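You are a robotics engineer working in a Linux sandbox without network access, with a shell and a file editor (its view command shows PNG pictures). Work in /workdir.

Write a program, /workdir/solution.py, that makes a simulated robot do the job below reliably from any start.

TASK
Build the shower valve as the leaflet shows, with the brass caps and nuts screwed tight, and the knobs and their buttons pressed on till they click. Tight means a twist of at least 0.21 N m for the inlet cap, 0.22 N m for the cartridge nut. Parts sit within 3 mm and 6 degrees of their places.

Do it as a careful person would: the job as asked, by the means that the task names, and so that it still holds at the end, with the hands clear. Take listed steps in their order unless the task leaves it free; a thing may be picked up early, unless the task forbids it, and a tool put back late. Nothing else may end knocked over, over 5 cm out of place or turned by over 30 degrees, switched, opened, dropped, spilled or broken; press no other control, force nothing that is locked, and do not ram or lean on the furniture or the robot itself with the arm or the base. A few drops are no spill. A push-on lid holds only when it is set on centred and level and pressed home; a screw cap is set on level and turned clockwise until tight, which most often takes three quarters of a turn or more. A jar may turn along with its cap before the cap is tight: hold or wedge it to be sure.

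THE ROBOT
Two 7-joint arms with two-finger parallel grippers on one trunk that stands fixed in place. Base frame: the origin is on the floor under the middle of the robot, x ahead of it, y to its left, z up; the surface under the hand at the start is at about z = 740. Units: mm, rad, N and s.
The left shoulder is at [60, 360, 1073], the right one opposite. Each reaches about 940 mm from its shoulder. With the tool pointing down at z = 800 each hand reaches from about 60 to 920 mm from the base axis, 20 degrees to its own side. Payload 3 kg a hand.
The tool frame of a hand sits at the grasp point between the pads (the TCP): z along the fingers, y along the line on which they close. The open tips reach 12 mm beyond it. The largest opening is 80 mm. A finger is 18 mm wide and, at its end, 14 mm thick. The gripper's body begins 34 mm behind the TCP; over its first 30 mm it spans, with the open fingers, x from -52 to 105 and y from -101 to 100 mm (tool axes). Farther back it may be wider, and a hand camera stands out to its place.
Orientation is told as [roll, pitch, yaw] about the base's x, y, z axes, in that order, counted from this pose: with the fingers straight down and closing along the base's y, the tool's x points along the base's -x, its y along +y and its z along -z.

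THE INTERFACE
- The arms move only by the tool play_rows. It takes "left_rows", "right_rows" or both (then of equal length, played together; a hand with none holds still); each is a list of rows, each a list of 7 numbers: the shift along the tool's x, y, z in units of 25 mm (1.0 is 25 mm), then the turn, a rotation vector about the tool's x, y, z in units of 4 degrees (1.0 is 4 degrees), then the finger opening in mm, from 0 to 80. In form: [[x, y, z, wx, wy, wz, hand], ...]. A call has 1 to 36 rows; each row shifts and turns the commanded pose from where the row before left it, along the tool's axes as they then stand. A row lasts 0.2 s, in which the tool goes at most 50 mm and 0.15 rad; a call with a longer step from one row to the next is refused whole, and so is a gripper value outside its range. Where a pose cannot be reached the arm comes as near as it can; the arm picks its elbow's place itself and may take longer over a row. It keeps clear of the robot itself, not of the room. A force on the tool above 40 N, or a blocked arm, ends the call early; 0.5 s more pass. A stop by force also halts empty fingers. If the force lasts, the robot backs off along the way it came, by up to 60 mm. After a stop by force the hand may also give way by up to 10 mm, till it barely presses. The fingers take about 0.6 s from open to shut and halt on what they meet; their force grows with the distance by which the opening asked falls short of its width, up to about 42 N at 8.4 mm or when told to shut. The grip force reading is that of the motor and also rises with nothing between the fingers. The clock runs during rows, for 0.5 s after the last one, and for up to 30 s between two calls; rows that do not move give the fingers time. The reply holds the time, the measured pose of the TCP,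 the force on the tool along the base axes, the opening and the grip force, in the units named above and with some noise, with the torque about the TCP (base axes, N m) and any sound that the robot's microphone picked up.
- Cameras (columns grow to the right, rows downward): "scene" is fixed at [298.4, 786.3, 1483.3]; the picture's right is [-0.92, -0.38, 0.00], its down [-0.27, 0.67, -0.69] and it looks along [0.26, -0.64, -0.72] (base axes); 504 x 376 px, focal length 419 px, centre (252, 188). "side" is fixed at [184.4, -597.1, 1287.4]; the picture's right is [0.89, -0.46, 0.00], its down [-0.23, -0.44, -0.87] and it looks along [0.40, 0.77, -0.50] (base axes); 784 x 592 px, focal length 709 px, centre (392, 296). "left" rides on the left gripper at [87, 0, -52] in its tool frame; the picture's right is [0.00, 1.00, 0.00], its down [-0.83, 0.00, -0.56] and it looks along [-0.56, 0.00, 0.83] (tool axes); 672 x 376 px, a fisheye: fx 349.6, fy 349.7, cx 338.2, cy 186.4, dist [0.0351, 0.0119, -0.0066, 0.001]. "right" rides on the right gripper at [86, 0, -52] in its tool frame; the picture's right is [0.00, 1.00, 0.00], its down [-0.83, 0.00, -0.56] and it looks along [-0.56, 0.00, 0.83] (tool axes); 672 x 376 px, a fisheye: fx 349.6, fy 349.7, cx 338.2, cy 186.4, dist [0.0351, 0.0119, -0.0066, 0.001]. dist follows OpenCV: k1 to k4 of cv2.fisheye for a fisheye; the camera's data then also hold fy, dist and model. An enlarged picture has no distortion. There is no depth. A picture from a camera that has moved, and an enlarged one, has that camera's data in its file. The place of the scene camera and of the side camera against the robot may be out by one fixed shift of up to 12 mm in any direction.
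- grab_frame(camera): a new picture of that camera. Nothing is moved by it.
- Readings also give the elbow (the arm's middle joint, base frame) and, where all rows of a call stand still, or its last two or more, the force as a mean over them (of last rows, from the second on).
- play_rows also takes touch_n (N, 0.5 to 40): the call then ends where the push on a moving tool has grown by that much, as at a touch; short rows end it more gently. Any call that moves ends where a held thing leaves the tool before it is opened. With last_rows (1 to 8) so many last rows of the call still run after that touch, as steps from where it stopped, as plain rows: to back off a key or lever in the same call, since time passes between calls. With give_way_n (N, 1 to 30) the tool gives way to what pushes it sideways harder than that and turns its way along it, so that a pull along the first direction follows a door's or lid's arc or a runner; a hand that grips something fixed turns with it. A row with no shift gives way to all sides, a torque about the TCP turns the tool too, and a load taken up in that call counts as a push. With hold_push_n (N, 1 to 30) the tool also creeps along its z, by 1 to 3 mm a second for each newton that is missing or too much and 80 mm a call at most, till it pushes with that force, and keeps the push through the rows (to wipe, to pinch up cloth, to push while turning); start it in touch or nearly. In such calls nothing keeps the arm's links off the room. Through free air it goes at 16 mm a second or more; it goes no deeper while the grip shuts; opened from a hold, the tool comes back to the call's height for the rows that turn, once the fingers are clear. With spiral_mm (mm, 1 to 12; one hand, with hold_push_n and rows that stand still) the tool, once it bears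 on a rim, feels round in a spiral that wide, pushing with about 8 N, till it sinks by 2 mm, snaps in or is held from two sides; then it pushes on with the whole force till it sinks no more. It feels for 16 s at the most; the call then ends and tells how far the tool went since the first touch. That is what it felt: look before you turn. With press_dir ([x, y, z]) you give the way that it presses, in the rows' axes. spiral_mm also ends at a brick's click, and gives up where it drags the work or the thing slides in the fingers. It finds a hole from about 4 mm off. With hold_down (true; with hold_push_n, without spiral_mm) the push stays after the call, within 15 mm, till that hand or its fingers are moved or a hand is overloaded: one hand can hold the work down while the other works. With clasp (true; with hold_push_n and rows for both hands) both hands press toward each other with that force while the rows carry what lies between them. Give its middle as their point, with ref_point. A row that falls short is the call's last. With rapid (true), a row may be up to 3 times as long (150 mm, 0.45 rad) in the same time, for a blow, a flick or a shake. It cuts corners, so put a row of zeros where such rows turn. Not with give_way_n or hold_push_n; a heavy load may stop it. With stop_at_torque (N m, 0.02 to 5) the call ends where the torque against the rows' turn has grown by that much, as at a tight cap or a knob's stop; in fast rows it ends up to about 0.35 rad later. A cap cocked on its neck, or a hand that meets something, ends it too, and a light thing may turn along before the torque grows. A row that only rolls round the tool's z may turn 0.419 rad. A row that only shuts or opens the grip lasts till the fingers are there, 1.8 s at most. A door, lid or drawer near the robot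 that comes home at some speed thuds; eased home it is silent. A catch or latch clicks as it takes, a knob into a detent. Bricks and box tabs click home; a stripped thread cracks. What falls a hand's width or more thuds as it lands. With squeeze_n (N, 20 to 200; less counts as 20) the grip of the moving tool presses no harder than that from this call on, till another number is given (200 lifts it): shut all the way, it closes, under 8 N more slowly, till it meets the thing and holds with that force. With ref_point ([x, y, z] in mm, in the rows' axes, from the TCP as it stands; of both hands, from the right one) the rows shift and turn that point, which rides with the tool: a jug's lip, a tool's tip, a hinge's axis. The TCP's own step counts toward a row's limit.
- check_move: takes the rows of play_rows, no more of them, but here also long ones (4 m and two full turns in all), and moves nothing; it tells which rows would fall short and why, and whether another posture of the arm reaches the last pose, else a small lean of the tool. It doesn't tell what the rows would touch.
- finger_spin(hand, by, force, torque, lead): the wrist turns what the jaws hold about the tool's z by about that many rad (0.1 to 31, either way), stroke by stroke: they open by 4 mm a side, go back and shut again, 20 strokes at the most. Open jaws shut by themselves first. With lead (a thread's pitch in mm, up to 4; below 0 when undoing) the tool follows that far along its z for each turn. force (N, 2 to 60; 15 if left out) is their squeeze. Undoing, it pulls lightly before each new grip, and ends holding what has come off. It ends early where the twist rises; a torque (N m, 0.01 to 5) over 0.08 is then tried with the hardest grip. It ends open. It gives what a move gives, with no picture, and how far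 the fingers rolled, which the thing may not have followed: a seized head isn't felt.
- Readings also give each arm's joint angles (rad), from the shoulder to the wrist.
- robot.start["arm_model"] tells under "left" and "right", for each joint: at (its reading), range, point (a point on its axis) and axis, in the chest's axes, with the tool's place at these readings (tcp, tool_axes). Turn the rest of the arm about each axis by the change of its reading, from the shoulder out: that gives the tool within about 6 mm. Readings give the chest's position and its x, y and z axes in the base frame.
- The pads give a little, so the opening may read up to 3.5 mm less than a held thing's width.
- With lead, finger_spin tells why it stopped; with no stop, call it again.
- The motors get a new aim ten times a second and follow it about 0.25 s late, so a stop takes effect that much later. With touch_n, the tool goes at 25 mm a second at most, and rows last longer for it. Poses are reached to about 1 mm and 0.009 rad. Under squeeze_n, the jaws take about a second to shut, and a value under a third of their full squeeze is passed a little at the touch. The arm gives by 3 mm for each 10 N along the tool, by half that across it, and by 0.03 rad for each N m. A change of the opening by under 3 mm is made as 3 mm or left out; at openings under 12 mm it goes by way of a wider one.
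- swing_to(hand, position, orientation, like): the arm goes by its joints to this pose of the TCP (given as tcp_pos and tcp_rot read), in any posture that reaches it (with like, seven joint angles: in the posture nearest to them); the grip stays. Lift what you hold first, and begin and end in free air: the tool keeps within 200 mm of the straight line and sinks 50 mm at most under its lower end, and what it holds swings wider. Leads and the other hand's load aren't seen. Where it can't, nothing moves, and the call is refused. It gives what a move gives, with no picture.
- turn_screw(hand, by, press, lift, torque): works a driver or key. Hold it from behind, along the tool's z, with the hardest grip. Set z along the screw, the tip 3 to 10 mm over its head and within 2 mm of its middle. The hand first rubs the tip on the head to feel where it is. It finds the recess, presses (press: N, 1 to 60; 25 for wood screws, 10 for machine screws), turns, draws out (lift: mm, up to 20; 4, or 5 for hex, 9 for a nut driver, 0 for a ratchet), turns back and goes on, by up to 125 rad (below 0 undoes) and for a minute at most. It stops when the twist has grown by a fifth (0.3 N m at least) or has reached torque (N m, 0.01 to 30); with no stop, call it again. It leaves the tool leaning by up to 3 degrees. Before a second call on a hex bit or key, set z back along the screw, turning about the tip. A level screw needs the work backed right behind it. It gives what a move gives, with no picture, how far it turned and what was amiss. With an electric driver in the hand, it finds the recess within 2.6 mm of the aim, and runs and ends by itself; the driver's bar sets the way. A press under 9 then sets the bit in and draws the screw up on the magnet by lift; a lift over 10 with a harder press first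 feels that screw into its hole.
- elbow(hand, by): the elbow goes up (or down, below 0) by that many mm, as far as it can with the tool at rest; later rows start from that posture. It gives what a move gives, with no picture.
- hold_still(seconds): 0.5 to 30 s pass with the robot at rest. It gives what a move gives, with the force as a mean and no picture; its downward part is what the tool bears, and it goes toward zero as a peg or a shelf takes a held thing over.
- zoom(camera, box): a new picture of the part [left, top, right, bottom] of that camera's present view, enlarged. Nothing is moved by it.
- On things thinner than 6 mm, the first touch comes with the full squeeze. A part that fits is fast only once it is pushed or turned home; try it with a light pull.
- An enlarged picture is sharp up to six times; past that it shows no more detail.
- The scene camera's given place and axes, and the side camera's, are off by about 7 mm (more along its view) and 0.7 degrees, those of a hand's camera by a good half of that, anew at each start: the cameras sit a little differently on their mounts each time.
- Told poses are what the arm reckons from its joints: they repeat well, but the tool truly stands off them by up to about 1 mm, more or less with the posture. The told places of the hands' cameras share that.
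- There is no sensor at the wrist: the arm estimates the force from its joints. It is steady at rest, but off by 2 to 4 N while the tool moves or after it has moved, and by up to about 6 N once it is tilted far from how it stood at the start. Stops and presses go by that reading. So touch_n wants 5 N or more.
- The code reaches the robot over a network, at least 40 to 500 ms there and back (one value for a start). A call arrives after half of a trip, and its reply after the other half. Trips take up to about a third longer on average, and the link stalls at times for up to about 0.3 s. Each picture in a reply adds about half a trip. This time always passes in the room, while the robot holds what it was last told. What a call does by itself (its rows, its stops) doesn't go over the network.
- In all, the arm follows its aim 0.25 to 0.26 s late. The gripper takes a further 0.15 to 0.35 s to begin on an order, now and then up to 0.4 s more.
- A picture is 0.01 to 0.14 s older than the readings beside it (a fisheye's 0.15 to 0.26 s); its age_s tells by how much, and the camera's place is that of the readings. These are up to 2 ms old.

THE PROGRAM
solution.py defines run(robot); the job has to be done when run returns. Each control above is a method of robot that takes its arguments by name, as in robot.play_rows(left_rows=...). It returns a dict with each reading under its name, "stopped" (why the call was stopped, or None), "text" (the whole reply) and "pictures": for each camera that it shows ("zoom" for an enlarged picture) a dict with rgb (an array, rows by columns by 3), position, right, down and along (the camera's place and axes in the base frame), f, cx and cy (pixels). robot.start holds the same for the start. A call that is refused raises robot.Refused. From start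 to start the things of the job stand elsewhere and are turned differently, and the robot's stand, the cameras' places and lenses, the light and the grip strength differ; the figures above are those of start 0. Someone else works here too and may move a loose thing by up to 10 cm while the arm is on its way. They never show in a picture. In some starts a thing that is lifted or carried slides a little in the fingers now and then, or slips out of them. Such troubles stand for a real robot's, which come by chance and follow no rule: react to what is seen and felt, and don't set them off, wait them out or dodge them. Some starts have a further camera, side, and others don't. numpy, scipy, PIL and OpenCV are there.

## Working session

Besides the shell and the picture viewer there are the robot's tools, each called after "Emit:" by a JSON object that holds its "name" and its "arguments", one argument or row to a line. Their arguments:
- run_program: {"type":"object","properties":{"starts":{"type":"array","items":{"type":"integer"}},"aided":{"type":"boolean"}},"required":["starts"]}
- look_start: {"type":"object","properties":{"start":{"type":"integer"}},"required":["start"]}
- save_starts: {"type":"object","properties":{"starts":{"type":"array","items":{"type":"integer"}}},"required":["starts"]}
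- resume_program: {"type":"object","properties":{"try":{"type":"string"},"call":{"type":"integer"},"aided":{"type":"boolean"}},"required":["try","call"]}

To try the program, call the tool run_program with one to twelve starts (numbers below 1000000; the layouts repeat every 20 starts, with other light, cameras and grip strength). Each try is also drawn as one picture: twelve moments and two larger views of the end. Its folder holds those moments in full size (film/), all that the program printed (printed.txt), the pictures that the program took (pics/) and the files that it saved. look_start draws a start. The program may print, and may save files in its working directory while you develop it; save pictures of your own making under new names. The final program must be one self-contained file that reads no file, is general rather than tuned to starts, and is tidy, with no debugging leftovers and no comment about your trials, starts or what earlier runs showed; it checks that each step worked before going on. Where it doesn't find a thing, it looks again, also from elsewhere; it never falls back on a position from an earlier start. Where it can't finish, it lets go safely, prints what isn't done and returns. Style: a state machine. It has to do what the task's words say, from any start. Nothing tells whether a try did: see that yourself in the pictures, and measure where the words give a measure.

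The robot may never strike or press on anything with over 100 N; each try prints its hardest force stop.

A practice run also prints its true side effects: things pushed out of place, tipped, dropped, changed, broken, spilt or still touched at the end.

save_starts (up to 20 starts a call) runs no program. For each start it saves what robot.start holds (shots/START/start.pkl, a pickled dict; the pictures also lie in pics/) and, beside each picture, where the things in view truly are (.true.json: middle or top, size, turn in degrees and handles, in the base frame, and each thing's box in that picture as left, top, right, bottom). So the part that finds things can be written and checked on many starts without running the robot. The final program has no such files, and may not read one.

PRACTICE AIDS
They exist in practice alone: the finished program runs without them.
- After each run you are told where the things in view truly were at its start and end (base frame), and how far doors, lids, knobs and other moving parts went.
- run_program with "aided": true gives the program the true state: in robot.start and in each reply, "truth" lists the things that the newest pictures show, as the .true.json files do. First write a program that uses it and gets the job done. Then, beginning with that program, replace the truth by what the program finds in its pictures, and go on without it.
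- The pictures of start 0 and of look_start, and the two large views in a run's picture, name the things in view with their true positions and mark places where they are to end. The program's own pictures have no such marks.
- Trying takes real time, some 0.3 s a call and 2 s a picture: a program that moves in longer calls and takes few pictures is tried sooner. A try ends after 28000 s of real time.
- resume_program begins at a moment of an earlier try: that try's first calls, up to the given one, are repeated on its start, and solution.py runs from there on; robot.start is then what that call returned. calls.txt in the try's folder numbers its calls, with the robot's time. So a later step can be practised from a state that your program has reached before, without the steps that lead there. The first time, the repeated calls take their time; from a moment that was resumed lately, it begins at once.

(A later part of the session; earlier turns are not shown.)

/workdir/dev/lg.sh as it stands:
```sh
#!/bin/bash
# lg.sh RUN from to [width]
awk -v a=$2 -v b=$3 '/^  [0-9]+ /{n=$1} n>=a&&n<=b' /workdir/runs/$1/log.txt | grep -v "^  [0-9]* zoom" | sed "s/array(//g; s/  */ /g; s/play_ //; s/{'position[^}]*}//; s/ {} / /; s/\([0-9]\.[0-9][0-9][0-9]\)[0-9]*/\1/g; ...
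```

```bash
cd /workdir && dev/lg.sh 047_start60 1714 1742 260 | grep -v "loose missing"; echo ....; dev/lg.sh 047_start60 1826 1846 260| grep -v "loose missing"; echo; echo ======; dev/lg.sh 047_start63 680 745 240| grep -v "loose missing"
```

```text
 1714 r n=36 {touch_n: 8.0} p=[632.9,63.3,850.4] r=[0.0,-0.002,1.569] F=[1.4,-2.9,2.2] Tz=0.19 w=0.0 g=28.1 q=[0.6,0.8,0.0,1.5,-0.0,0.9,-0.9] 
 1715 r n=3 p=[632.7,63.3,914.1] r=[0.0,-0.002,1.569] F=[1.6,-2.7,1.0] Tz=-0.04 w=0.0 g=27.9 q=[0.6,0.7,0.0,1.5,-0.0,1.0,-0.9] 
PRINT CHECK: the chrome knob is not on its seat
RECOVER 15 call 1715
 1716 r n=1 p=[632.7,63.4,914.2] r=[0.0,-0.002,1.569] F=[1.6,-3.1,1.1] Tz=-0.05 w=0.0 g=27.9 q=[0.6,0.7,0.0,1.5,-0.0,1.0,-0.9] 
CHOOSE 15 call 1716
SEARCH_NEAR 15 call 1716
 1718 r n=17 p=[502.5,63.8,1059.6] r=[0.002,0.002,0.0] F=[-0.7,-3.3,-0.4] Tz=-0.06 w=0.0 g=27.8 q=[0.9,0.2,-0.2,1.8,0.0,1.1,0.7] 
 1721 r n=7 p=[592.4,123.2,1059.0] r=[0.002,0.003,0.0] F=[-0.7,-5.0,0.4] Tz=-0.02 w=0.0 g=28.2 q=[0.8,0.6,-0.1,1.3,0.1,1.3,0.7] 
 1724 r n=7 p=[682.7,63.9,1059.6] r=[0.002,0.003,0.0] F=[0.7,-2.7,-1.3] Tz=0.03 w=0.0 g=28.2 q=[0.7,0.7,-0.2,1.0,0.1,1.4,0.6] 
 1727 r n=7 p=[592.2,3.5,1059.3] r=[0.002,0.002,0.0] F=[1.4,-3.2,1.2] Tz=-0.13 w=0.0 g=28.1 q=[0.8,0.3,-0.2,1.7,0.1,1.1,0.6] 
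CHOOSE 15 call 1728
 1729 r n=20 p=[249.3,-640.0,1049.9] r=[0.002,0.002,0.0] F=[0.9,-3.8,-2.4] Tz=0.0 w=0.0 g=28.3 q=[0.0,-1.0,-0.9,2.7,-0.7,1.3,-0.4] 
 1730 swing r n=0  p=[249.7,-639.8,1049.5] r=[0.0,0.0,-0.002] F=[0.4,-2.3,0.3] Tz=-0.01 w=0.0 g=27.9 q=[-0.9,-0.6,-0.0,2.7,-0.0,1.1,-1.0] 
 chrome knob left [840.8 26.8 740. ] yaw -3.40 pitch 0.55 gap 26 cpu 0.2
PICK 15 call 1731
 1732 l n=32 p=[765.1,45.7,879.4] r=[0.002,0.262,2.88] F=[-0.4,-2.2,1.1] Tz=0.08 w=55.4 g=0.1 q=[0.0,0.9,0.5,1.4,-0.7,0.7,-2.6] 
 1733 swing l n=0  p=[766.3,45.9,880.8] r=[0.003,0.257,2.882] F=[-0.9,-2.5,0.2] Tz=0.11 w=55.4 g=0.1 q=[0.3,0.8,0.1,1.4,-0.2,0.7,-2.9] 
 recognise chrome knob ([842.34,25.42,740. ]),np.float64(-0.0),3.1) truth-found None
PRINT PICK: the chrome knob has to be taken in another way
RECOVER 15 call 1734
 1735 l n=2 p=[766.2,46.7,914.5] r=[0.002,0.255,2.882] F=[0.4,-0.6,1.4] Tz=-0.17 w=55.4 g=0.1 q=[0.3,0.8,0.2,1.4,-0.2,0.7,-2.9] 
CHOOSE 15 call 1735
 chrome knob left [842.34 25.42 740. ] yaw -3.14 pitch 0.90 gap 14 cpu 0.1
PICK 15 call 1736
 1737 l n=7 p=[765.3,25.6,880.2] r=[0.002,0.26,3.14] F=[0.0,-2.2,2.0] Tz=0.07 w=55.4 g=0.1 q=[0.4,0.8,0.1,1.4,-0.2,0.7,-2.5] 
 recognise chrome knob ([842.37,25.66,740. ]),np.float64(-0.0),3.1) truth-found None
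 1739 l n=7 p=[837.0,24.9,834.7] r=[-0.003,0.899,3.14] F=[2.3,-2.8,2.3] Tz=0.03 w=55.4 g=0.0 q=[0.8,1.2,-0.6,1.3,-0.5,0.0,-1.9] row 7 (left hand): the force on the tool passed its limit at 40 N (the readings are from after the stop) [the left forearm leant on 
PRINT PICK: the left arm was stopped: stopped in row 7 (left hand): the force on the tool passed its limit at 40 N (the readings are from after the stop); the commanded pose is now the measured one
RECOVER 15 call 1739
 1740 l n=4 p=[836.4,25.1,914.2] r=[0.0,0.892,-3.138] F=[1.4,-2.3,1.6] Tz=0.0 w=55.4 g=0.0 q=[0.8,1.0,-0.5,1.4,-0.5,0.1,-2.0] [the left forearm leant on something,up to 6 N]
 1741 swing l n=0  p=[836.7,24.7,914.6] r=[-0.005,0.898,3.142] F=[1.2,-2.7,2.3] Tz=0.03 w=55.4 g=0.0 q=[0.8,1.0,-0.5,1.4,-0.5,0.1,-2.0] 
CHOOSE 15 call 1741
SEARCH_NEAR 15 call 1741
 1742 check_move short left hand would fall short: row 5,6,7,8,9,10 (row 5: the arm is stretched; short by 25.0 mm and 0.436 rad; another posture of the arm reaches the
....
 1827 r n=8 p=[749.5,-99.8,1059.8] r=[0.005,0.0,-0.003] F=[0.8,-4.5,0.7] Tz=0.04 w=79.8 g=0.0 q=[0.5,0.7,-0.2,1.2,0.1,1.3,0.3] 
CHOOSE 15 call 1828
 1829 check_move short right hand would fall short: row 3,4,5,6,7,8 (row 3: the arm is stretched; short by 25.0 mm and 0.384 rad; another posture of the arm reaches the
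 1830 r n=21 p=[249.2,-640.6,1049.4] r=[0.003,-0.002,-0.003] F=[2.0,-1.8,0.6] Tz=-0.02 w=79.8 g=0.1 q=[-0.1,-0.9,-0.8,2.7,-0.6,1.2,-0.5] 
 1831 swing r n=0  p=[250.1,-639.9,1049.8] r=[-0.004,-0.002,0.002] F=[0.1,-2.1,2.1] Tz=0.14 w=79.8 g=0.0 q=[-0.9,-0.6,-0.0,2.7,-0.0,1.1,-1.0] 
 chrome knob left [840.2 25.6 740. ] yaw -3.40 pitch 0.55 gap 24 cpu 0.2
PICK 15 call 1832
 1833 l n=32 p=[765.4,45.3,880.0] r=[-0.002,0.26,2.883] F=[0.6,-2.0,0.2] Tz=0.08 w=55.4 g=0.0 q=[0.0,0.9,0.5,1.4,-0.7,0.7,-2.6] 
 1834 swing l n=0  p=[766.3,45.3,880.6] r=[-0.002,0.26,2.881] F=[-0.7,-1.9,1.0] Tz=-0.12 w=55.4 g=0.0 q=[0.3,0.8,0.1,1.4,-0.2,0.7,-2.8] 
 recognise chrome knob ([842.38,25.59,740. ]),np.float64(-0.0),3.1) truth-found None
PRINT PICK: the chrome knob has to be taken in another way
RECOVER 15 call 1835
 1836 l n=2 p=[766.1,45.8,914.6] r=[-0.002,0.259,2.881] F=[0.2,-2.2,0.6] Tz=0.0 w=55.4 g=0.0 q=[0.3,0.8,0.1,1.4,-0.2,0.7,-2.9] 
CHOOSE 15 call 1836
 1837 l n=31 p=[249.7,640.0,1049.9] r=[-0.002,0.0,0.002] F=[0.3,-1.7,0.9] Tz=-0.01 w=55.4 g=0.1 q=[-0.5,-0.7,-0.5,2.7,-0.3,1.1,-0.7] 
 1838 swing l n=0  p=[250.0,639.7,1050.0] r=[-0.002,-0.002,0.0] F=[-1.2,-1.4,1.0] Tz=-0.02 w=55.4 g=0.0 q=[-0.9,-0.6,-0.0,2.7,-0.0,1.1,-1.0] 
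 chrome knob right [842.38 25.59 740. ] yaw 3.14 pitch 0.90 gap 14 cpu 0.1
PICK 15 call 1839
 1840 r n=29 p=[765.5,25.6,879.8] r=[0.0,0.263,-3.142] F=[-1.6,-4.7,2.3] Tz=0.18 w=55.8 g=0.1 q=[0.2,1.0,0.6,1.2,-0.8,0.9,-2.3] 
 1841 swing r n=0  p=[765.8,26.1,880.9] r=[0.0,0.257,-3.14] F=[-1.8,-2.4,0.2] Tz=0.04 w=55.8 g=0.1 q=[0.5,0.9,0.0,1.2,-0.2,0.8,-2.5] 
 recognise chrome knob ([841.23,26.34,740. ]),np.float64(0.03),3.1) truth-found None
 1843 r n=7 p=[835.4,26.7,827.9] r=[-0.003,0.897,-3.116] F=[-2.8,-2.3,1.3] Tz=0.21 w=55.8 g=0.0 q=[0.8,1.2,-0.5,1.1,-0.5,0.1,-1.9] 
 1844 r n=18 {touch_n: 8.0} p=[838.0,30.4,811.0] r=[-0.019,0.91,-3.124] F=[-2.0,-2.2,-1.7] Tz=0.08 w=55.8 g=0.2 q=[0.7,1.3,-0.5,1.0,-0.5,0.1,-1.9] row 9 (right hand): the arm was blocked (forearm on something outside) [the right forearm leant on something,up t
PRINT PICK: the right arm was stopped: stopped in row 9 (right hand): the arm was blocked (forearm on something outside); the commanded pose is now the measured one
RECOVER 15 call 1844
 1845 r n=5 p=[837.6,29.0,912.4] r=[-0.002,0.904,-3.11] F=[-2.3,-2.4,2.7] Tz=0.09 w=55.8 g=0.0 q=[0.7,1.1,-0.5,1.2,-0.6,0.2,-2.0] [the right forearm leant on something,up to 7 N,hardest press of base,trunk or arm so far: 45 N]
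 1846 swing r n=0  p=[838.3,30.5,915.3] r=[-0.002,0.906,-3.11] F=[-2.6,-2.2,2.6] Tz=0.1 w=55.8 g=0.0 q=[0.7,1.1,-0.4,1.2,-0.6,0.2,-2.0] [hardest press of base,trunk or arm so far: 45 N]
CHOOSE 15 call 1846
SEARCH_NEAR 15 call 1846

======
 680 r n=7 p=[490.0,-97.5,1061.0] r=[0.0,0.0,0.002] F=[-0.3,0.1,-0.2] Tz=0.0 w=22.1 g=0.1 q=[0.4,-0.1,0.1,2.2,0.0,1.0,0.5] 
CHOOSE 9 call 681
 cartridge nut right [704.2 0.2 740. ] yaw 3.67 pitch 0.00 gap 14 cpu 0.7
PICK 9 call 682
 683 r n=33 p=[668.2,-20.7,893.4] r=[0.003,-0.001,-2.616] F=[-0.4,0.0,0.4] Tz=-0.04 w=51.1 g=0.1 q=[0.2,0.7,0.4,1.6,-0.3,0.9,-3.0] 
 684 swing r n=0  p=[668.2,-20.1,891.4] r=[-0.004,-0.002,-2.618] F=[-0.6,0.1,-1.0] Tz=-0.06 w=51.1 g=0.0 q=[0.5,0.7,0.0,1.6,-0.0,0.9,-3.1] 
 recognise cartridge nut ([716.14,1.36,740. ]),np.float64(0.01),3.1) truth-found None
PRINT PICK: the cartridge nut has to be taken in another way
RECOVER 9 call 685
 686 r n=1 p=[667.8,-20.3,914.3] r=[-0.002,-0.002,-2.618] F=[-0.4,-0.2,-0.5] Tz=0.08 w=51.1 g=0.0 q=[0.5,0.6,0.1,1.6,-0.0,0.9,-3.1] 
CHOOSE 9 call 686
 cartridge nut right [716.14 1.36 740. ] yaw 0.54 pitch -0.58 gap 14 cpu 0.5
PICK 9 call 687
 688 r n=29 p=[718.6,2.6,897.4] r=[0.001,-0.26,0.536] F=[0.0,-0.1,0.5] Tz=-0.17 w=51.1 g=0.0 q=[0.9,0.8,-0.4,1.6,0.5,0.7,-0.3] 
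 689 swing r n=0  p=[718.8,3.0,897.2] r=[0.002,-0.258,0.54] F=[0.4,0.4,1.0] Tz=-0.06 w=51.1 g=0.1 q=[0.3,0.7,0.2,1.6,-0.2,0.6,0.1] 
 recognise cartridge nut ([715.83,0.41,740. ]),np.float64(0.03),3.1) truth-found None
 691 r n=5 p=[712.6,-1.7,827.1] r=[-0.002,-0.579,0.552] F=[0.5,-0.3,3.7] Tz=-0.02 w=51.1 g=0.1 q=[0.4,0.8,0.1,1.8,-0.3,-0.0,0.1] 
 692 r n=18 {touch_n: 8.0} p=[716.2,0.3,766.6] r=[-0.004,-0.592,0.55] F=[-0.2,-0.4,3.0] Tz=-0.13 w=51.1 g=0.0 q=[0.4,1.0,0.0,1.7,-0.3,-0.1,0.2] row 18 (right hand): the arm was blocked (forearm on something outside) [the right forearm leant
PRINT PICK: the right arm was stopped: stopped in row 18 (right hand): the arm was blocked (forearm on something outside); the commanded pose is now the measured one
RECOVER 9 call 692
 693 r n=6 p=[716.9,-0.1,912.9] r=[0.0,-0.585,0.549] F=[1.6,-0.1,1.8] Tz=-0.17 w=51.1 g=0.0 q=[0.3,0.6,0.2,1.8,-0.2,0.1,0.1] [the right forearm leant on something,up to 7 N,hardest press of base,trunk or arm so far: 43 N]
 694 swing r n=0  p=[716.5,0.7,915.3] r=[0.005,-0.595,0.546] F=[1.2,-0.8,1.8] Tz=-0.13 w=51.1 g=0.0 q=[0.7,0.6,-0.2,1.8,0.5,0.1,-0.5] [hardest press of base,trunk or arm so far: 43 N]
CHOOSE 9 call 694
SEARCH_NEAR 9 call 694
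 696 r n=11 p=[586.0,1.0,1060.0] r=[0.003,0.0,0.002] F=[0.3,-1.1,-0.4] Tz=-0.18 w=51.1 g=0.1 q=[1.2,0.3,-0.7,1.7,0.2,1.2,0.5] [hardest press of base,trunk or arm so far: 43 N]
 697 swing r n=0  p=[586.2,1.7,1059.8] r=[-0.004,0.004,0.0] F=[-0.3,0.0,-1.6] Tz=0.05 w=51.1 g=0.1 q=[0.6,0.3,0.0,1.7,-0.0,1.1,0.6] [hardest press of base,trunk or arm so far: 43 N]
 700 r n=7 p=[676.0,61.3,1060.2] r=[-0.002,0.002,0.002] F=[0.1,-0.6,0.8] Tz=0.09 w=51.1 g=0.2 q=[0.6,0.7,0.0,1.1,-0.0,1.4,0.6] [hardest press of base,trunk or arm so far: 43 N]
 703 r n=8 p=[675.7,-58.6,1059.6] r=[0.0,0.002,0.0] F=[-0.4,0.6,0.8] Tz=0.02 w=51.1 g=0.0 q=[0.5,0.4,-0.0,1.5,0.0,1.2,0.5] [hardest press of base,trunk or arm so far: 43 N]
CHOOSE 9 call 704
 705 r n=20 p=[249.7,-640.1,1050.0] r=[0.0,-0.003,0.0] F=[0.4,-0.2,-0.2] Tz=0.05 w=51.1 g=0.1 q=[-0.2,-0.8,-0.7,2.7,-0.5,1.2,-0.5] [hardest press of base,trunk or arm so far: 43 N]
 706 swing r n=0  p=[250.3,-640.1,1050.5] r=[-0.003,-0.002,0.003] F=[1.0,-0.7,0.6] Tz=0.15 w=51.1 g=0.0 q=[-0.9,-0.6,-0.0,2.7,-0.0,1.1,-1.0] [hardest press of base,trunk or arm so far: 43 N]
 cartridge nut left [710.8 1.2 740. ] yaw 0.26 pitch 0.00 gap 26 cpu 0.6
SIGHT 9 call 707
 708 l n=21 p=[548.7,-3.5,928.0] r=[0.0,0.0,1.006] F=[-2.7,1.1,0.9] Tz=0.05 w=79.7 g=0.1 q=[-1.6,-0.6,2.1,1.9,0.7,1.0,1.2] [hardest press of base,trunk or arm so far: 43 N]
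 709 swing l n=0  p=[552.2,-1.1,928.9] r=[0.0,-0.004,1.01] F=[-2.6,1.7,1.9] Tz=0.08 w=79.7 g=0.1 q=[0.6,0.4,0.0,2.0,-0.0,0.8,1.6] [hardest press of base,trunk or arm so far: 43 N]
 match [-0.25 0.02 0. ] 0.661
PICK 9 call 710
 711 l n=11 p=[751.1,12.4,890.8] r=[-0.004,0.0,0.264] F=[-0.4,0.9,1.1] Tz=-0.04 w=51.7 g=0.0 q=[0.4,0.9,0.1,1.1,-0.1,1.1,0.8] [hardest press of base,trunk or arm so far: 43 N]
 recognise cartridge nut ([715.72,2.08,740. ]),np.float64(-0.02),3.1) truth-found None
PRINT PICK: the cartridge nut has to be taken in another way
RECOVER 9 call 712
 713 l n=1 p=[750.2,12.0,914.8] r=[-0.004,0.0,0.264] F=[-1.8,1.0,2.0] Tz=0.06 w=51.7 g=0.1 q=[0.4,0.9,0.1,1.1,-0.1,1.2,0.8] [hardest press of base,trunk or arm so far: 43 N]
CHOOSE 9 call 713
 cartridge nut left [715.72 2.08 740. ] yaw 0.51 pitch -0.58 gap 13 cpu 0.5
PICK 9 call 714
 715 l n=7 p=[752.0,21.9,891.5] r=[-0.003,0.0,0.503] F=[-1.2,1.9,2.0] Tz=0.0 w=51.7 g=0.0 q=[0.4,0.9,0.0,1.1,-0.0,1.1,1.0] [hardest press of base,trunk or arm so far: 43 N]
 recognise cartridge nut ([715.78,2.08,740. ]),np.float64(-0.02),3.1) truth-found None
 717 l n=7 p=[712.9,-0.2,827.7] r=[0.002,-0.581,0.511] F=[-1.6,-0.9,1.4] Tz=0.01 w=51.7 g=0.1 q=[0.8,0.9,-0.3,1.5,-0.5,0.6,1.6] [hardest press of base,trunk or arm so far: 43 N]
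 718 l n=18 {touch_n: 8.0} p=[713.4,0.4,756.1] r=[0.004,-0.579,0.51] F=[-0.9,0.5,3.7] Tz=-0.02 w=51.7 g=0.0 q=[0.8,1.0,-0.3,1.5,-0.5,0.5,1.6] [hardest press of base,trunk or arm so far: 43 N]
 719 l n=1 {squeeze_n: 200} p=[713.4,0.4,756.1] r=[0.004,-0.579,0.51] F=[-0.6,0.5,3.7] Tz=-0.01 w=37.1 g=42.8 q=[0.8,1.0,-0.3,1.5,-0.5,0.5,1.6] [hardest press of base,trunk or arm so far: 43 N]
SET_ASIDE 9 call 719
 720 check_move short left hand would fall short: row 7,8,9,10,11 (row 7: the arm is stretched; short by 8.0 mm and 0.14 rad; another posture of the arm reaches the las
 721 check_move short left hand would fall short: row 7,8,9 (row 7: the arm is stretched; short by 6.0 mm and 0.105 rad; another posture of the arm reaches the last pose)
 722 check_move short left hand would fall short: row 7,8,9,10 (row 7: the arm is stretched; short by 13.0 mm and 0.227 rad; another posture of the arm reaches the last 
 723 check_move short left hand would fall short: row 8,9,10 (row 8: the arm is stretched; short by 24.0 mm and 0.349 rad; another posture of the arm reaches the last pos
 725 l n=36 p=[602.3,-253.0,779.4] r=[0.012,0.894,2.581] F=[-2.3,1.4,1.1] Tz=0.14 w=37.1 g=43.3 q=[0.7,1.1,0.1,1.2,-1.9,0.2,-1.2] row 36 (left hand): the arm was blocked (forearm on something outside) [the left forearm leant on something,up
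PRINT SET_ASIDE: the left arm was stopped: stopped in row 36 (left hand): the arm was blocked (forearm on something outside); the commanded pose is now the measured one
RECOVER 9 call 725
SET_ASIDE 9 call 725
 727 l n=9 p=[577.4,-266.6,777.5] r=[0.005,0.895,2.538] F=[-3.0,0.8,0.3] Tz=0.27 w=37.1 g=42.4 q=[0.8,1.1,0.1,1.2,-1.9,0.2,-1.2] [the left forearm leant on something,up to 43 N,hardest press of base,trunk or arm so far: 43 N]
 728 l n=20 {touch_n: 8.0} p=[577.9,-267.0,762.6] r=[0.007,0.899,2.54] F=[-3.8,1.1,2.7] Tz=0.3 w=37.1 g=43.0 q=[0.8,1.2,0.1,1.2,-2.0,0.2,-1.1] row 11 (left hand): TOUCH [hardest press of base,trunk or arm so far: 43 N]
 729 l n=1 p=[577.9,-267.0,762.6] r=[0.009,0.899,2.54] F=[-3.8,1.0,2.5] Tz=0.32 w=56.1 g=0.0 q=[0.8,1.2,0.1,1.2,-2.0,0.2,-1.1] [hardest press of base,trunk or arm so far: 43 N]
 730 l n=7 p=[578.1,-266.6,915.8] r=[0.0,0.897,2.534] F=[-2.4,1.3,2.8] Tz=0.21 w=56.1 g=0.1 q=[0.7,0.8,0.1,1.4,-1.6,0.2,-1.5] [hardest press of base,trunk or arm so far: 43 N]
 731 swing l n=0  p=[575.5,-268.2,914.7] r=[0.003,0.901,2.532] F=[-2.9,2.1,1.0] Tz=0.13 w=56.1 g=0.1 q=[1.3,0.9,-0.6,1.6,-0.6,-0.1,-2.1] [hardest press of base,trunk or arm so far: 43 N]
CHOOSE 9 call 731
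 732 l n=33 p=[249.5,640.1,1049.4] r=[-0.002,-0.002,0.0] F=[-1.9,-0.5,0.3] Tz=0.04 w=56.1 g=0.0 q=[1.5,0.8,-2.5,2.7,0.4,1.1,-1.4] [hardest press of base,trunk or arm so far: 43 N]
 733 swing l n=0  p=[99.4,623.0,1008.7] r=[-1.155,0.36,-1.086] F=[-4.3,-2.7,2.2] Tz=0.21 w=56.1 g=0.1 q=[0.9,0.6,-1.8,2.6,-0.3,1.5,-2.0] stopped (left hand): the force on the tool passed its limit at 46 N (the readings are from after the st
 cartridge nut right [ 582. -272. 740.] yaw 2.53 pitch -0.58 gap 47 cpu 0.1
PICK 9 call 734
 735 r n=24 p=[566.8,-261.3,902.0] r=[-0.004,-0.002,2.536] F=[0.2,-0.6,0.0] Tz=0.09 w=51.1 g=0.1 q=[-0.1,0.2,0.2,2.3,-0.1,0.6,-2.3] [hardest press of base,trunk or arm so far: 43 N]
 736 swing r n=0  p=[568.4,-262.4,902.4] r=[-0.004,0.0,2.536] F=[-0.1,-0.7,-0.5] Tz=0.06 w=51.1 g=0.1 q=[0.1,0.2,0.1,2.3,-0.0,0.6,-2.3] [hardest press of base,trunk or arm so far: 43 N]
 recognise cartridge nut ([ 580.53,-274.16,740. ]),np.float64(-0.61),1.6) truth-found ([-0.53,1.16,0. ]),90,55.0,[733.0,785.0])
 738 r n=7 p=[583.9,-276.3,835.5] r=[0.0,-0.584,2.527] F=[-2.0,-0.8,-2.4] Tz=0.1 w=51.1 g=0.1 q=[-0.0,0.6,0.1,1.9,0.3,1.2,-2.7] [hardest press of base,trunk or arm so far: 43 N]
 739 r n=18 {touch_n: 8.0} p=[583.1,-275.9,764.9] r=[0.002,-0.583,2.527] F=[-0.6,-1.1,-0.6] Tz=0.41 w=51.1 g=0.2 q=[-0.0,0.7,0.1,1.9,0.3,1.1,-2.7] [hardest press of base,trunk or arm so far: 43 N]
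 740 r n=1 {squeeze_n: 200} p=[582.9,-276.2,764.9] r=[0.0,-0.583,2.527] F=[-0.5,-1.0,-0.7] Tz=0.42 w=37.2 g=42.9 q=[-0.0,0.7,0.1,1.9,0.3,1.1,-2.7] [hardest press of base,trunk or arm so far: 43 N]
SET_ASIDE 9 call 740
 742 r n=19 p=[577.7,-266.7,771.8] r=[0.002,0.899,2.208] F=[-2.1,0.8,1.0] Tz=-0.36 w=37.2 g=43.7 q=[1.5,1.2,-1.0,2.4,0.0,0.2,-1.4] [hardest press of base,trunk or arm so far: 43 N]
 743 r n=20 {touch_n: 8.0} p=[578.1,-267.2,754.9] r=[0.002,0.899,2.206] F=[-3.3,1.9,3.2] Tz=0.02 w=37.2 g=43.1 q=[1.5,1.2,-1.0,2.3,0.1,0.1,-1.4] row 12 (right hand): TOUCH [hardest press of base,trunk or arm so far: 43 N]
 744 r n=1 p=[578.1,-267.2,754.9] r=[0.002,0.899,2.206] F=[-3.0,1.5,2.8] Tz=0.01 w=55.2 g=0.0 q=[1.5,1.2,-1.0,2.3,0.1,0.1,-1.4] [hardest press of base,trunk or arm so far: 43 N]
 745 r n=7 p=[578.0,-268.0,914.8] r=[0.002,0.897,2.208] F=[-1.4,1.3,2.5] Tz=-0.25 w=55.2 g=0.1 q=[1.7,0.9,-1.3,2.5,-0.0,0.3,-1.6] [hardest press of base,trunk or arm so far: 43 N]
```

```bash
cd /workdir && dev/lg.sh 047_start61 570 590 220 | grep -v "loose missing"; echo ======; dev/lg.sh 047_start63 1278 1316 200| grep -v "loose missing" | grep -v "n=7 p"; echo ======; dev/lg.sh 047_start60 206 228 200| grep -v "loose missing"; echo ======; dev/lg.sh 047_start62 156 166 200| grep -v "loose missing"; echo =====;  dev/lg.sh 047_start63 914 917 700
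```

```text
CHOOSE 6 call 570
SEARCH_VALVE 6 call 570
 571 r n=17 p=[479.6,22.6,1043.0] r=[0.0,0.004,1.568] F=[0.8,-0.6,-0.9] Tz=0.09 w=80.0 g=0.1 q=[0.8,0.1,-0.1,2.0,0.0,1.0,-0.8] 
 rescue at [ 1.98 28.3 42.7 ] yaw 1.83 opening 54 truth-found ([-14. ,-1.28,11.3 ]),84,-118.0,[775.0,813.0])
RESCUE 6 call 572
 573 r n=6 p=[481.9,64.1,914.0] r=[-0.002,0.0,1.833] F=[0.5,-0.3,-0.5] Tz=0.05 w=54.0 g=0.1 q=[0.8,0.3,-0.1,2.0,0.0,0.8,-1.1] 
 574 r n=35 {touch_n: 8.0} p=[482.2,64.8,802.2] r=[0.0,-0.002,1.833] F=[0.5,-1.4,0.8] Tz=0.05 w=54.0 g=0.0 q=[0.8,0.6,-0.0,2.0,0.0,0.5,-1.1] row 35 (right hand): TOUCH 
 575 r n=4 {touch_n: 8.0} p=[482.3,65.0,802.2] r=[0.0,-0.002,1.833] F=[0.3,-1.5,0.9] Tz=0.01 w=54.0 g=0.0 q=[0.8,0.6,-0.0,2.0,0.0,0.5,-1.1] row 4 (right hand): TOUCH 
 576 r n=1 {squeeze_n: 24} p=[481.4,64.8,803.9] r=[0.009,0.0,1.836] F=[-2.7,-1.7,6.9] Tz=0.04 w=40.0 g=24.0 q=[0.8,0.6,-0.0,2.0,0.0,0.6,-1.1] 
SET_ASIDE 6 call 576
 578 r n=17 p=[329.9,204.2,782.8] r=[-0.002,-0.004,1.916] F=[0.8,-0.6,-1.5] Tz=0.03 w=40.0 g=24.4 q=[1.1,0.7,0.0,1.9,-0.0,0.6,-0.8] 
 579 r n=20 {touch_n: 8.0} p=[329.8,204.7,769.4] r=[-0.002,-0.004,1.916] F=[1.7,-1.2,0.5] Tz=0.13 w=40.0 g=23.0 q=[1.1,0.7,0.0,1.9,-0.0,0.5,-0.8] row 10 (right hand): TOUCH 
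 580 r n=13 {touch_n: 8.0} p=[329.8,204.9,769.2] r=[0.0,-0.004,1.916] F=[1.5,-0.6,0.8] Tz=0.1 w=40.0 g=23.6 q=[1.1,0.7,0.0,1.9,-0.0,0.5,-0.8] row 4 (right hand): TOUCH 
 581 r n=1 p=[330.0,204.8,769.2] r=[0.0,-0.004,1.916] F=[1.6,-0.6,0.6] Tz=0.1 w=40.0 g=23.7 q=[1.1,0.7,0.0,1.9,-0.0,0.5,-0.8] 
 582 r n=6 p=[330.6,203.7,914.8] r=[0.0,-0.002,1.916] F=[1.0,0.6,-1.3] Tz=0.06 w=40.0 g=23.9 q=[1.1,0.4,0.1,1.9,-0.0,0.8,-0.8] 
 583 swing r n=0  p=[330.1,204.0,914.6] r=[-0.002,-0.002,1.916] F=[0.8,0.2,-0.9] Tz=0.06 w=40.0 g=23.5 q=[1.1,0.4,0.1,1.9,-0.0,0.8,-0.8] 
CHOOSE 6 call 583
 thermostat cartridge right [330. 204. 740.] yaw 1.13 pitch 0.00 gap 32 cpu 0.7
PICK 6 call 584
 585 r n=11 p=[348.0,241.3,904.4] r=[-0.005,0.0,1.131] F=[0.3,-0.3,-1.0] Tz=0.29 w=40.0 g=23.4 q=[1.2,0.5,-0.1,1.7,0.1,0.9,-0.0] 
 recognise thermostat cartridge None truth-found ([ 8.,45.,129.]),113,-65.0,[864.0,918.0])
PRINT PICK: the thermostat cartridge is not where it was
RECOVER 6 call 586
 587 r n=1 p=[347.8,241.1,914.4] r=[0.0,0.0,1.126] F=[0.5,0.0,-2.0] Tz=0.13 w=40.0 g=23.1 q=[1.2,0.5,-0.1,1.7,0.1,0.9,-0.0] 
CHOOSE 6 call 587
SEARCH_NEAR 6 call 587
 588 r n=24 p=[250.3,-640.0,1050.8] r=[0.0,0.002,0.0] F=[-1.0,-0.5,-1.5] Tz=0.1 w=40.0 g=24.0 q=[-0.0,-1.0,-0.9,2.7,-0.7,1.3,-0.4] 
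 589 swing r n=0  p=[250.0,-640.0,1049.5] r=[0.0,0.002,0.0] F=[1.1,0.1,-0.8] Tz=0.1 w=40.0 g=23.6 q=[-0.9,-0.6,-0.0,2.7,-0.0,1.1,-1.0] 
======
CHOOSE 17 call 1279
 blue knob button left [380.8 -8.4 740. ] yaw -1.57 pitch 0.00 gap 18 cpu 0.9
PICK 17 call 1280
 1281 l n=17 p=[380.8,-50.3,890.1] r=[0.0,0.002,-1.567] F=[-1.6,0.2,2.7] Tz=0.01 w=37.9 g=0.0 q=[0.7,0.2,0.2,2.3,-0.1,0.6,-0.6] [hardest press of base,trunk or arm so far: 43 N]
 recognise blue knob button ([379.8 ,-7.08,740. ]),np.float64(-1.28),1.6) truth-found None
PRINT PICK: the blue knob button has to be taken in another way
RECOVER 17 call 1282
 1283 l n=1 p=[380.8,-49.9,915.3] r=[0.0,0.002,-1.566] F=[-1.5,-0.8,0.4] Tz=-0.06 w=37.9 g=0.0 q=[0.7,0.2,0.2,2.3,-0.1,0.7,-0.6] [hardest press of base,trunk or arm so far: 43 N]
CHOOSE 17 call 1283
 1284 l n=20 p=[250.2,640.5,1049.8] r=[-0.004,0.0,0.0] F=[-0.7,-0.6,1.0] Tz=0.11 w=37.9 g=0.0 q=[-0.4,-0.8,-0.6,2.7,-0.4,1.1,-0.6] [hardest press of base,trunk or arm so far: 43 N]
 1285 swing l n=0  p=[250.1,640.0,1049.8] r=[-0.002,0.0,-0.003] F=[-1.5,0.1,1.4] Tz=0.03 w=37.9 g=0.1 q=[-0.9,-0.6,-0.0,2.7,-0.0,1.1,-1.0] [hardest press of base,trunk or arm so far: 43 N]
 blue knob button right [379.8 -7.08 740. ] yaw 1.86 pitch -0.58 gap 7 cpu 0.2
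PICK 17 call 1286
 1287 r n=20 p=[377.4,8.5,894.2] r=[-0.002,0.002,1.857] F=[-0.1,-0.6,0.7] Tz=-0.15 w=37.9 g=0.0 q=[0.1,0.2,0.8,2.4,-0.2,0.6,-0.8] [hardest press of base,trunk or arm so far: 43 N]
 1288 swing r n=0  p=[374.9,8.9,895.0] r=[-0.002,0.0,1.857] F=[-0.2,-0.3,-0.4] Tz=-0.09 w=37.9 g=0.1 q=[0.8,0.1,0.0,2.4,-0.0,0.6,-1.0] [hardest press of base,trunk or arm so far: 43 N]
 recognise blue knob button ([380.64,-9.33,740. ]),np.float64(-1.28),0.0) truth-found None
PRINT PICK: the blue knob button has to be taken in another way
RECOVER 17 call 1289
 1290 r n=1 p=[374.8,8.5,915.4] r=[0.0,0.0,1.857] F=[0.8,0.3,0.2] Tz=-0.05 w=37.9 g=0.1 q=[0.8,0.1,0.0,2.4,-0.0,0.6,-1.0] [hardest press of base,trunk or arm so far: 43 N]
CHOOSE 17 call 1290
 blue knob button right [380.64 -9.33 740. ] yaw 1.60 pitch 0.00 gap 18 cpu 0.9
SIGHT 17 call 1291
 1292 r n=9 p=[529.9,4.8,983.4] r=[0.0,-0.002,1.574] F=[-0.1,-0.6,-0.1] Tz=-0.08 w=79.9 g=0.0 q=[0.7,0.2,-0.1,2.0,0.0,0.9,-0.9] [hardest press of base,trunk or arm so far: 43 N]
 match [-0.12 0.06 0. ] 0.951
PICK 17 call 1293
 1294 r n=8 p=[379.0,32.2,890.8] r=[-0.003,0.0,1.591] F=[0.8,-0.7,0.6] Tz=0.12 w=37.7 g=0.1 q=[0.8,0.2,0.1,2.4,-0.0,0.6,-0.7] [hardest press of base,trunk or arm so far: 43 N]
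 recognise blue knob button None truth-found None
PRINT PICK: the blue knob button is not where it was
RECOVER 17 call 1295
 1296 r n=1 p=[379.3,32.0,915.5] r=[-0.003,-0.001,1.591] F=[-0.7,0.1,-0.2] Tz=-0.13 w=37.7 g=0.1 q=[0.8,0.1,0.1,2.4,-0.0,0.6,-0.7] [hardest press of base,trunk or arm so far: 43 N]
CHOOSE 17 call 1296
SEARCH_NEAR 17 call 1296
 1298 r n=17 p=[269.7,-9.9,1060.3] r=[-0.002,-0.002,0.0] F=[0.3,0.3,0.0] Tz=-0.16 w=37.7 g=0.0 q=[0.8,-0.4,0.2,2.5,0.1,1.0,1.0] [hardest press of base,trunk or arm so far: 43 N]
 suspects [(blue knob,[380.,-10.]))]
CHOOSE 17 call 1308
EXAMINE 17 call 1308
 1309 r n=12 p=[391.2,1.4,891.0] r=[0.0,0.004,0.822] F=[-1.2,-1.2,1.1] Tz=0.01 w=37.7 g=0.1 q=[0.8,0.1,0.0,2.4,-0.0,0.6,0.0] [hardest press of base,trunk or arm so far: 43 N]
 recognise blue knob button ([381.81,-11.72,740. ]),np.float64(1.93),1.6) truth-found None
CHOOSE 17 call 1310
 blue knob button right [381.81 -11.72 740. ] yaw 1.93 pitch 0.90 gap 21 cpu 0.2
PICK 17 call 1311
 1312 r n=13 p=[376.2,3.2,895.5] r=[0.0,-0.002,1.931] F=[-0.3,0.2,0.8] Tz=-0.1 w=37.7 g=0.1 q=[0.8,0.1,0.1,2.5,-0.0,0.6,-1.1] [hardest press of base,trunk or arm so far: 43 N]
 recognise blue knob button None truth-found None
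PRINT PICK: the blue knob button is not where it was
RECOVER 17 call 1313
 1314 r n=1 p=[376.3,3.2,915.4] r=[0.0,-0.003,1.932] F=[-1.0,-0.5,0.4] Tz=-0.1 w=37.7 g=0.1 q=[0.7,0.1,0.1,2.5,-0.0,0.6,-1.1] [hardest press of base,trunk or arm so far: 43 N]
CHOOSE 17 call 1314
SEARCH_NEAR 17 call 1314
 1316 r n=19 p=[270.3,-12.5,1060.9] r=[0.0,-0.002,0.004] F=[0.3,-0.4,0.4] Tz=0.0 w=37.7 g=0.0 q=[0.7,-0.4,0.3,2.5,0.1,1.0,0.9] [hardest press of base,trunk or arm so far: 43 N]
======
 206 r n=1 {squeeze_n: 200} p=[494.6,344.9,755.8] r=[-0.002,-0.581,0.239] F=[-4.9,-2.3,2.2] Tz=0.08 w=14.6 g=36.4 q=[1.2,1.3,-0.3,1.0,-0.3,0.5,1.2] 
SET_ASIDE 1 call 206
 207 check_move short right hand would fall short: row 6,7,8,9,10,11,12 (row 6: the arm is stretched; short by 4.0 mm and 0.401 rad; another posture of the arm reache
 209 r n=36 p=[772.3,-155.9,777.8] r=[-0.002,0.902,2.73] F=[-4.4,-1.4,3.3] Tz=0.18 w=14.6 g=36.3 q=[0.4,0.9,-0.2,1.6,-1.6,0.5,-0.9] 
 210 r n=3 p=[772.3,-156.3,772.0] r=[-0.002,0.902,2.73] F=[-5.3,-0.4,5.5] Tz=0.27 w=14.6 g=36.0 q=[0.5,0.9,-0.2,1.6,-1.6,0.5,-0.9] 
 211 r n=20 {touch_n: 8.0} p=[772.3,-156.3,755.6] r=[-0.002,0.902,2.73] F=[-5.6,-2.6,3.3] Tz=0.26 w=14.6 g=36.1 q=[0.5,1.0,-0.2,1.5,-1.7,0.5,-0.8] row 12 (right hand): TOUCH 
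 212 r n=1 p=[772.3,-156.3,755.5] r=[-0.002,0.902,2.73] F=[-5.5,-2.5,2.8] Tz=0.27 w=33.6 g=0.1 q=[0.5,1.0,-0.2,1.5,-1.7,0.5,-0.8] 
 213 r n=7 p=[771.6,-156.6,914.4] r=[0.0,0.902,2.731] F=[-2.3,-1.3,1.4] Tz=0.01 w=33.6 g=0.0 q=[0.4,0.6,-0.1,1.7,-1.4,0.5,-1.1] 
 214 swing r n=0  p=[771.2,-156.6,914.3] r=[-0.002,0.899,2.724] F=[-3.0,-2.9,1.3] Tz=0.3 w=33.6 g=0.0 q=[1.0,0.8,-0.8,1.8,-0.8,0.2,-1.4] 
CHOOSE 1 call 214
 check valve right [ 778. -160. 740.] yaw 1.68 pitch 0.00 gap 31 cpu 0.3
SIGHT 1 call 215
 216 r n=17 p=[631.1,-11.0,1043.2] r=[0.002,0.002,1.575] F=[-2.8,-3.6,0.2] Tz=-0.15 w=79.8 g=0.2 q=[0.9,0.4,-0.4,1.6,0.2,1.2,-1.1] 
 217 swing r n=0  p=[630.7,-10.8,1043.0] r=[0.004,0.0,1.575] F=[-0.8,-2.7,1.2] Tz=-0.07 w=79.8 g=0.0 q=[0.5,0.4,0.0,1.6,-0.0,1.1,-1.0] 
 219 r n=8 p=[630.1,43.9,922.9] r=[0.0,-0.002,1.574] F=[-1.5,-2.9,1.8] Tz=-0.06 w=79.8 g=0.0 q=[0.6,0.6,0.0,1.6,-0.0,1.0,-0.9] 
 match [-0.78 -0.02 0. ] 0.864
PICK 1 call 220
 221 r n=9 p=[773.6,-118.7,893.1] r=[-0.001,-0.002,1.677] F=[-2.7,-1.7,0.7] Tz=-0.14 w=30.2 g=0.0 q=[0.3,0.8,0.0,1.2,-0.0,1.0,-1.3] 
 recognise check valve ([ 777.38,-158.21,740. ]),np.float64(5.88),0.0) truth-found ([-0.38,-0.79,-0.5 ]),0,129.0,[740.0,761.0])
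 223 r n=3 p=[776.7,-158.4,832.9] r=[-0.002,0.0,1.695] F=[-0.2,-3.5,-0.1] Tz=-0.06 w=30.2 g=0.0 q=[0.3,0.9,0.0,1.3,-0.0,0.9,-1.4] 
 224 r n=18 {touch_n: 8.0} p=[777.5,-158.4,762.9] r=[-0.002,0.0,1.695] F=[0.2,-3.3,1.9] Tz=0.08 w=30.2 g=0.1 q=[0.3,1.0,-0.0,1.3,0.0,0.8,-1.4] 
 225 r n=1 {squeeze_n: 200} p=[777.4,-158.4,762.7] r=[-0.002,0.0,1.695] F=[0.2,-3.3,1.9] Tz=0.08 w=0.0 g=26.4 q=[0.3,1.0,-0.0,1.3,0.0,0.8,-1.4] 
 226 r n=1 p=[777.4,-158.4,762.7] r=[-0.002,0.0,1.695] F=[0.1,-3.3,1.9] Tz=0.08 w=30.1 g=0.0 q=[0.3,1.0,-0.0,1.3,0.0,0.8,-1.4] 
PRINT PICK: the fingers did not find the check valve
RECOVER 1 call 226
 227 r n=7 p=[777.0,-158.7,913.8] r=[-0.002,0.0,1.695] F=[-0.1,-3.0,-0.6] Tz=-0.01 w=30.1 g=0.0 q=[0.3,0.8,0.0,1.3,-0.0,1.1,-1.4] 
CHOOSE 1 call 227
SEARCH_NEAR 1 call 227
======
 156 l n=7 p=[458.2,31.9,1060.1] r=[0.0,-0.002,0.0] F=[0.8,0.6,-0.4] Tz=0.01 w=0.0 g=23.8 q=[0.7,-0.1,0.0,2.2,0.0,1.0,0.7] 
CHOOSE 0 call 157
 check valve left [492. 60. 740.] yaw -2.88 pitch 0.00 gap 14 cpu 1.5
PICK 0 call 158
 159 l n=27 p=[451.9,49.4,894.5] r=[-0.003,-0.002,-2.878] F=[-0.4,1.5,-0.3] Tz=0.01 w=30.0 g=0.0 q=[0.6,0.1,0.1,2.4,-0.0,0.6,-2.2] 
 recognise check valve ([491.63,59.79,740. ]),np.float64(0.0),0.0) truth-found ([-0.63,0.21,-0.5 ]),0,92.0,[740.0,761.0])
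 161 l n=3 p=[491.6,60.3,834.5] r=[-0.003,-0.002,-2.878] F=[-0.7,0.7,-0.8] Tz=0.03 w=30.0 g=0.0 q=[0.6,0.3,-0.0,2.3,0.0,0.5,-2.3] 
 162 l n=18 {touch_n: 8.0} p=[491.6,59.7,763.6] r=[-0.003,-0.002,-2.878] F=[-0.3,-0.7,-1.2] Tz=-0.1 w=30.0 g=0.1 q=[0.6,0.5,-0.0,2.3,0.0,0.3,-2.3] 
 163 l n=1 {squeeze_n: 200} p=[491.6,59.5,763.4] r=[-0.003,-0.002,-2.878] F=[-0.2,-0.3,-1.0] Tz=-0.05 w=0.0 g=23.8 q=[0.6,0.5,-0.0,2.3,0.0,0.3,-2.3] 
 164 l n=1 p=[491.6,59.5,763.5] r=[-0.003,-0.002,-2.878] F=[-0.2,-0.3,-0.9] Tz=-0.05 w=30.0 g=0.1 q=[0.6,0.5,-0.0,2.3,0.0,0.3,-2.3] 
PRINT PICK: the fingers did not find the check valve
RECOVER 0 call 164
 165 l n=7 p=[491.3,59.5,916.1] r=[-0.003,0.0,-2.878] F=[0.5,-0.9,-2.4] Tz=-0.06 w=30.0 g=0.0 q=[0.6,0.2,-0.0,2.3,0.0,0.7,-2.3] 
CHOOSE 0 call 165
SEARCH_NEAR 0 call 165
=====
 914 check_move short left hand would fall short: row 4,5,6,7,8 (row 4: the arm would meet the robots body; short by 33.0 mm and 0.087 rad; no clear posture reaches th
 915 check_move short left hand would fall short: row 4,5,6,7,8,9 (row 4: the arm would meet the robots body; short by 21.0 mm and 0.122 rad; no clear posture reaches
PRINT CHOOSE: no hand can get at the chrome sleeve
RECOVER 11 call 915
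 916 l n=1 p=[99.6,622.3,1008.2] r=[-1.16,0.354,-1.089] F=[-3.1,1.5,0.1] Tz=-0.1 w=56.1 g=0.1 q=[0.9,0.6,-1.8,2.6,-0.3,1.5,-2.0] [hardest press of base,trunk or arm so far: 43 N]
CHOOSE 11 call 916
SEARCH_VALVE 11 call 916
SEARCH_ALL 11 call 916
```

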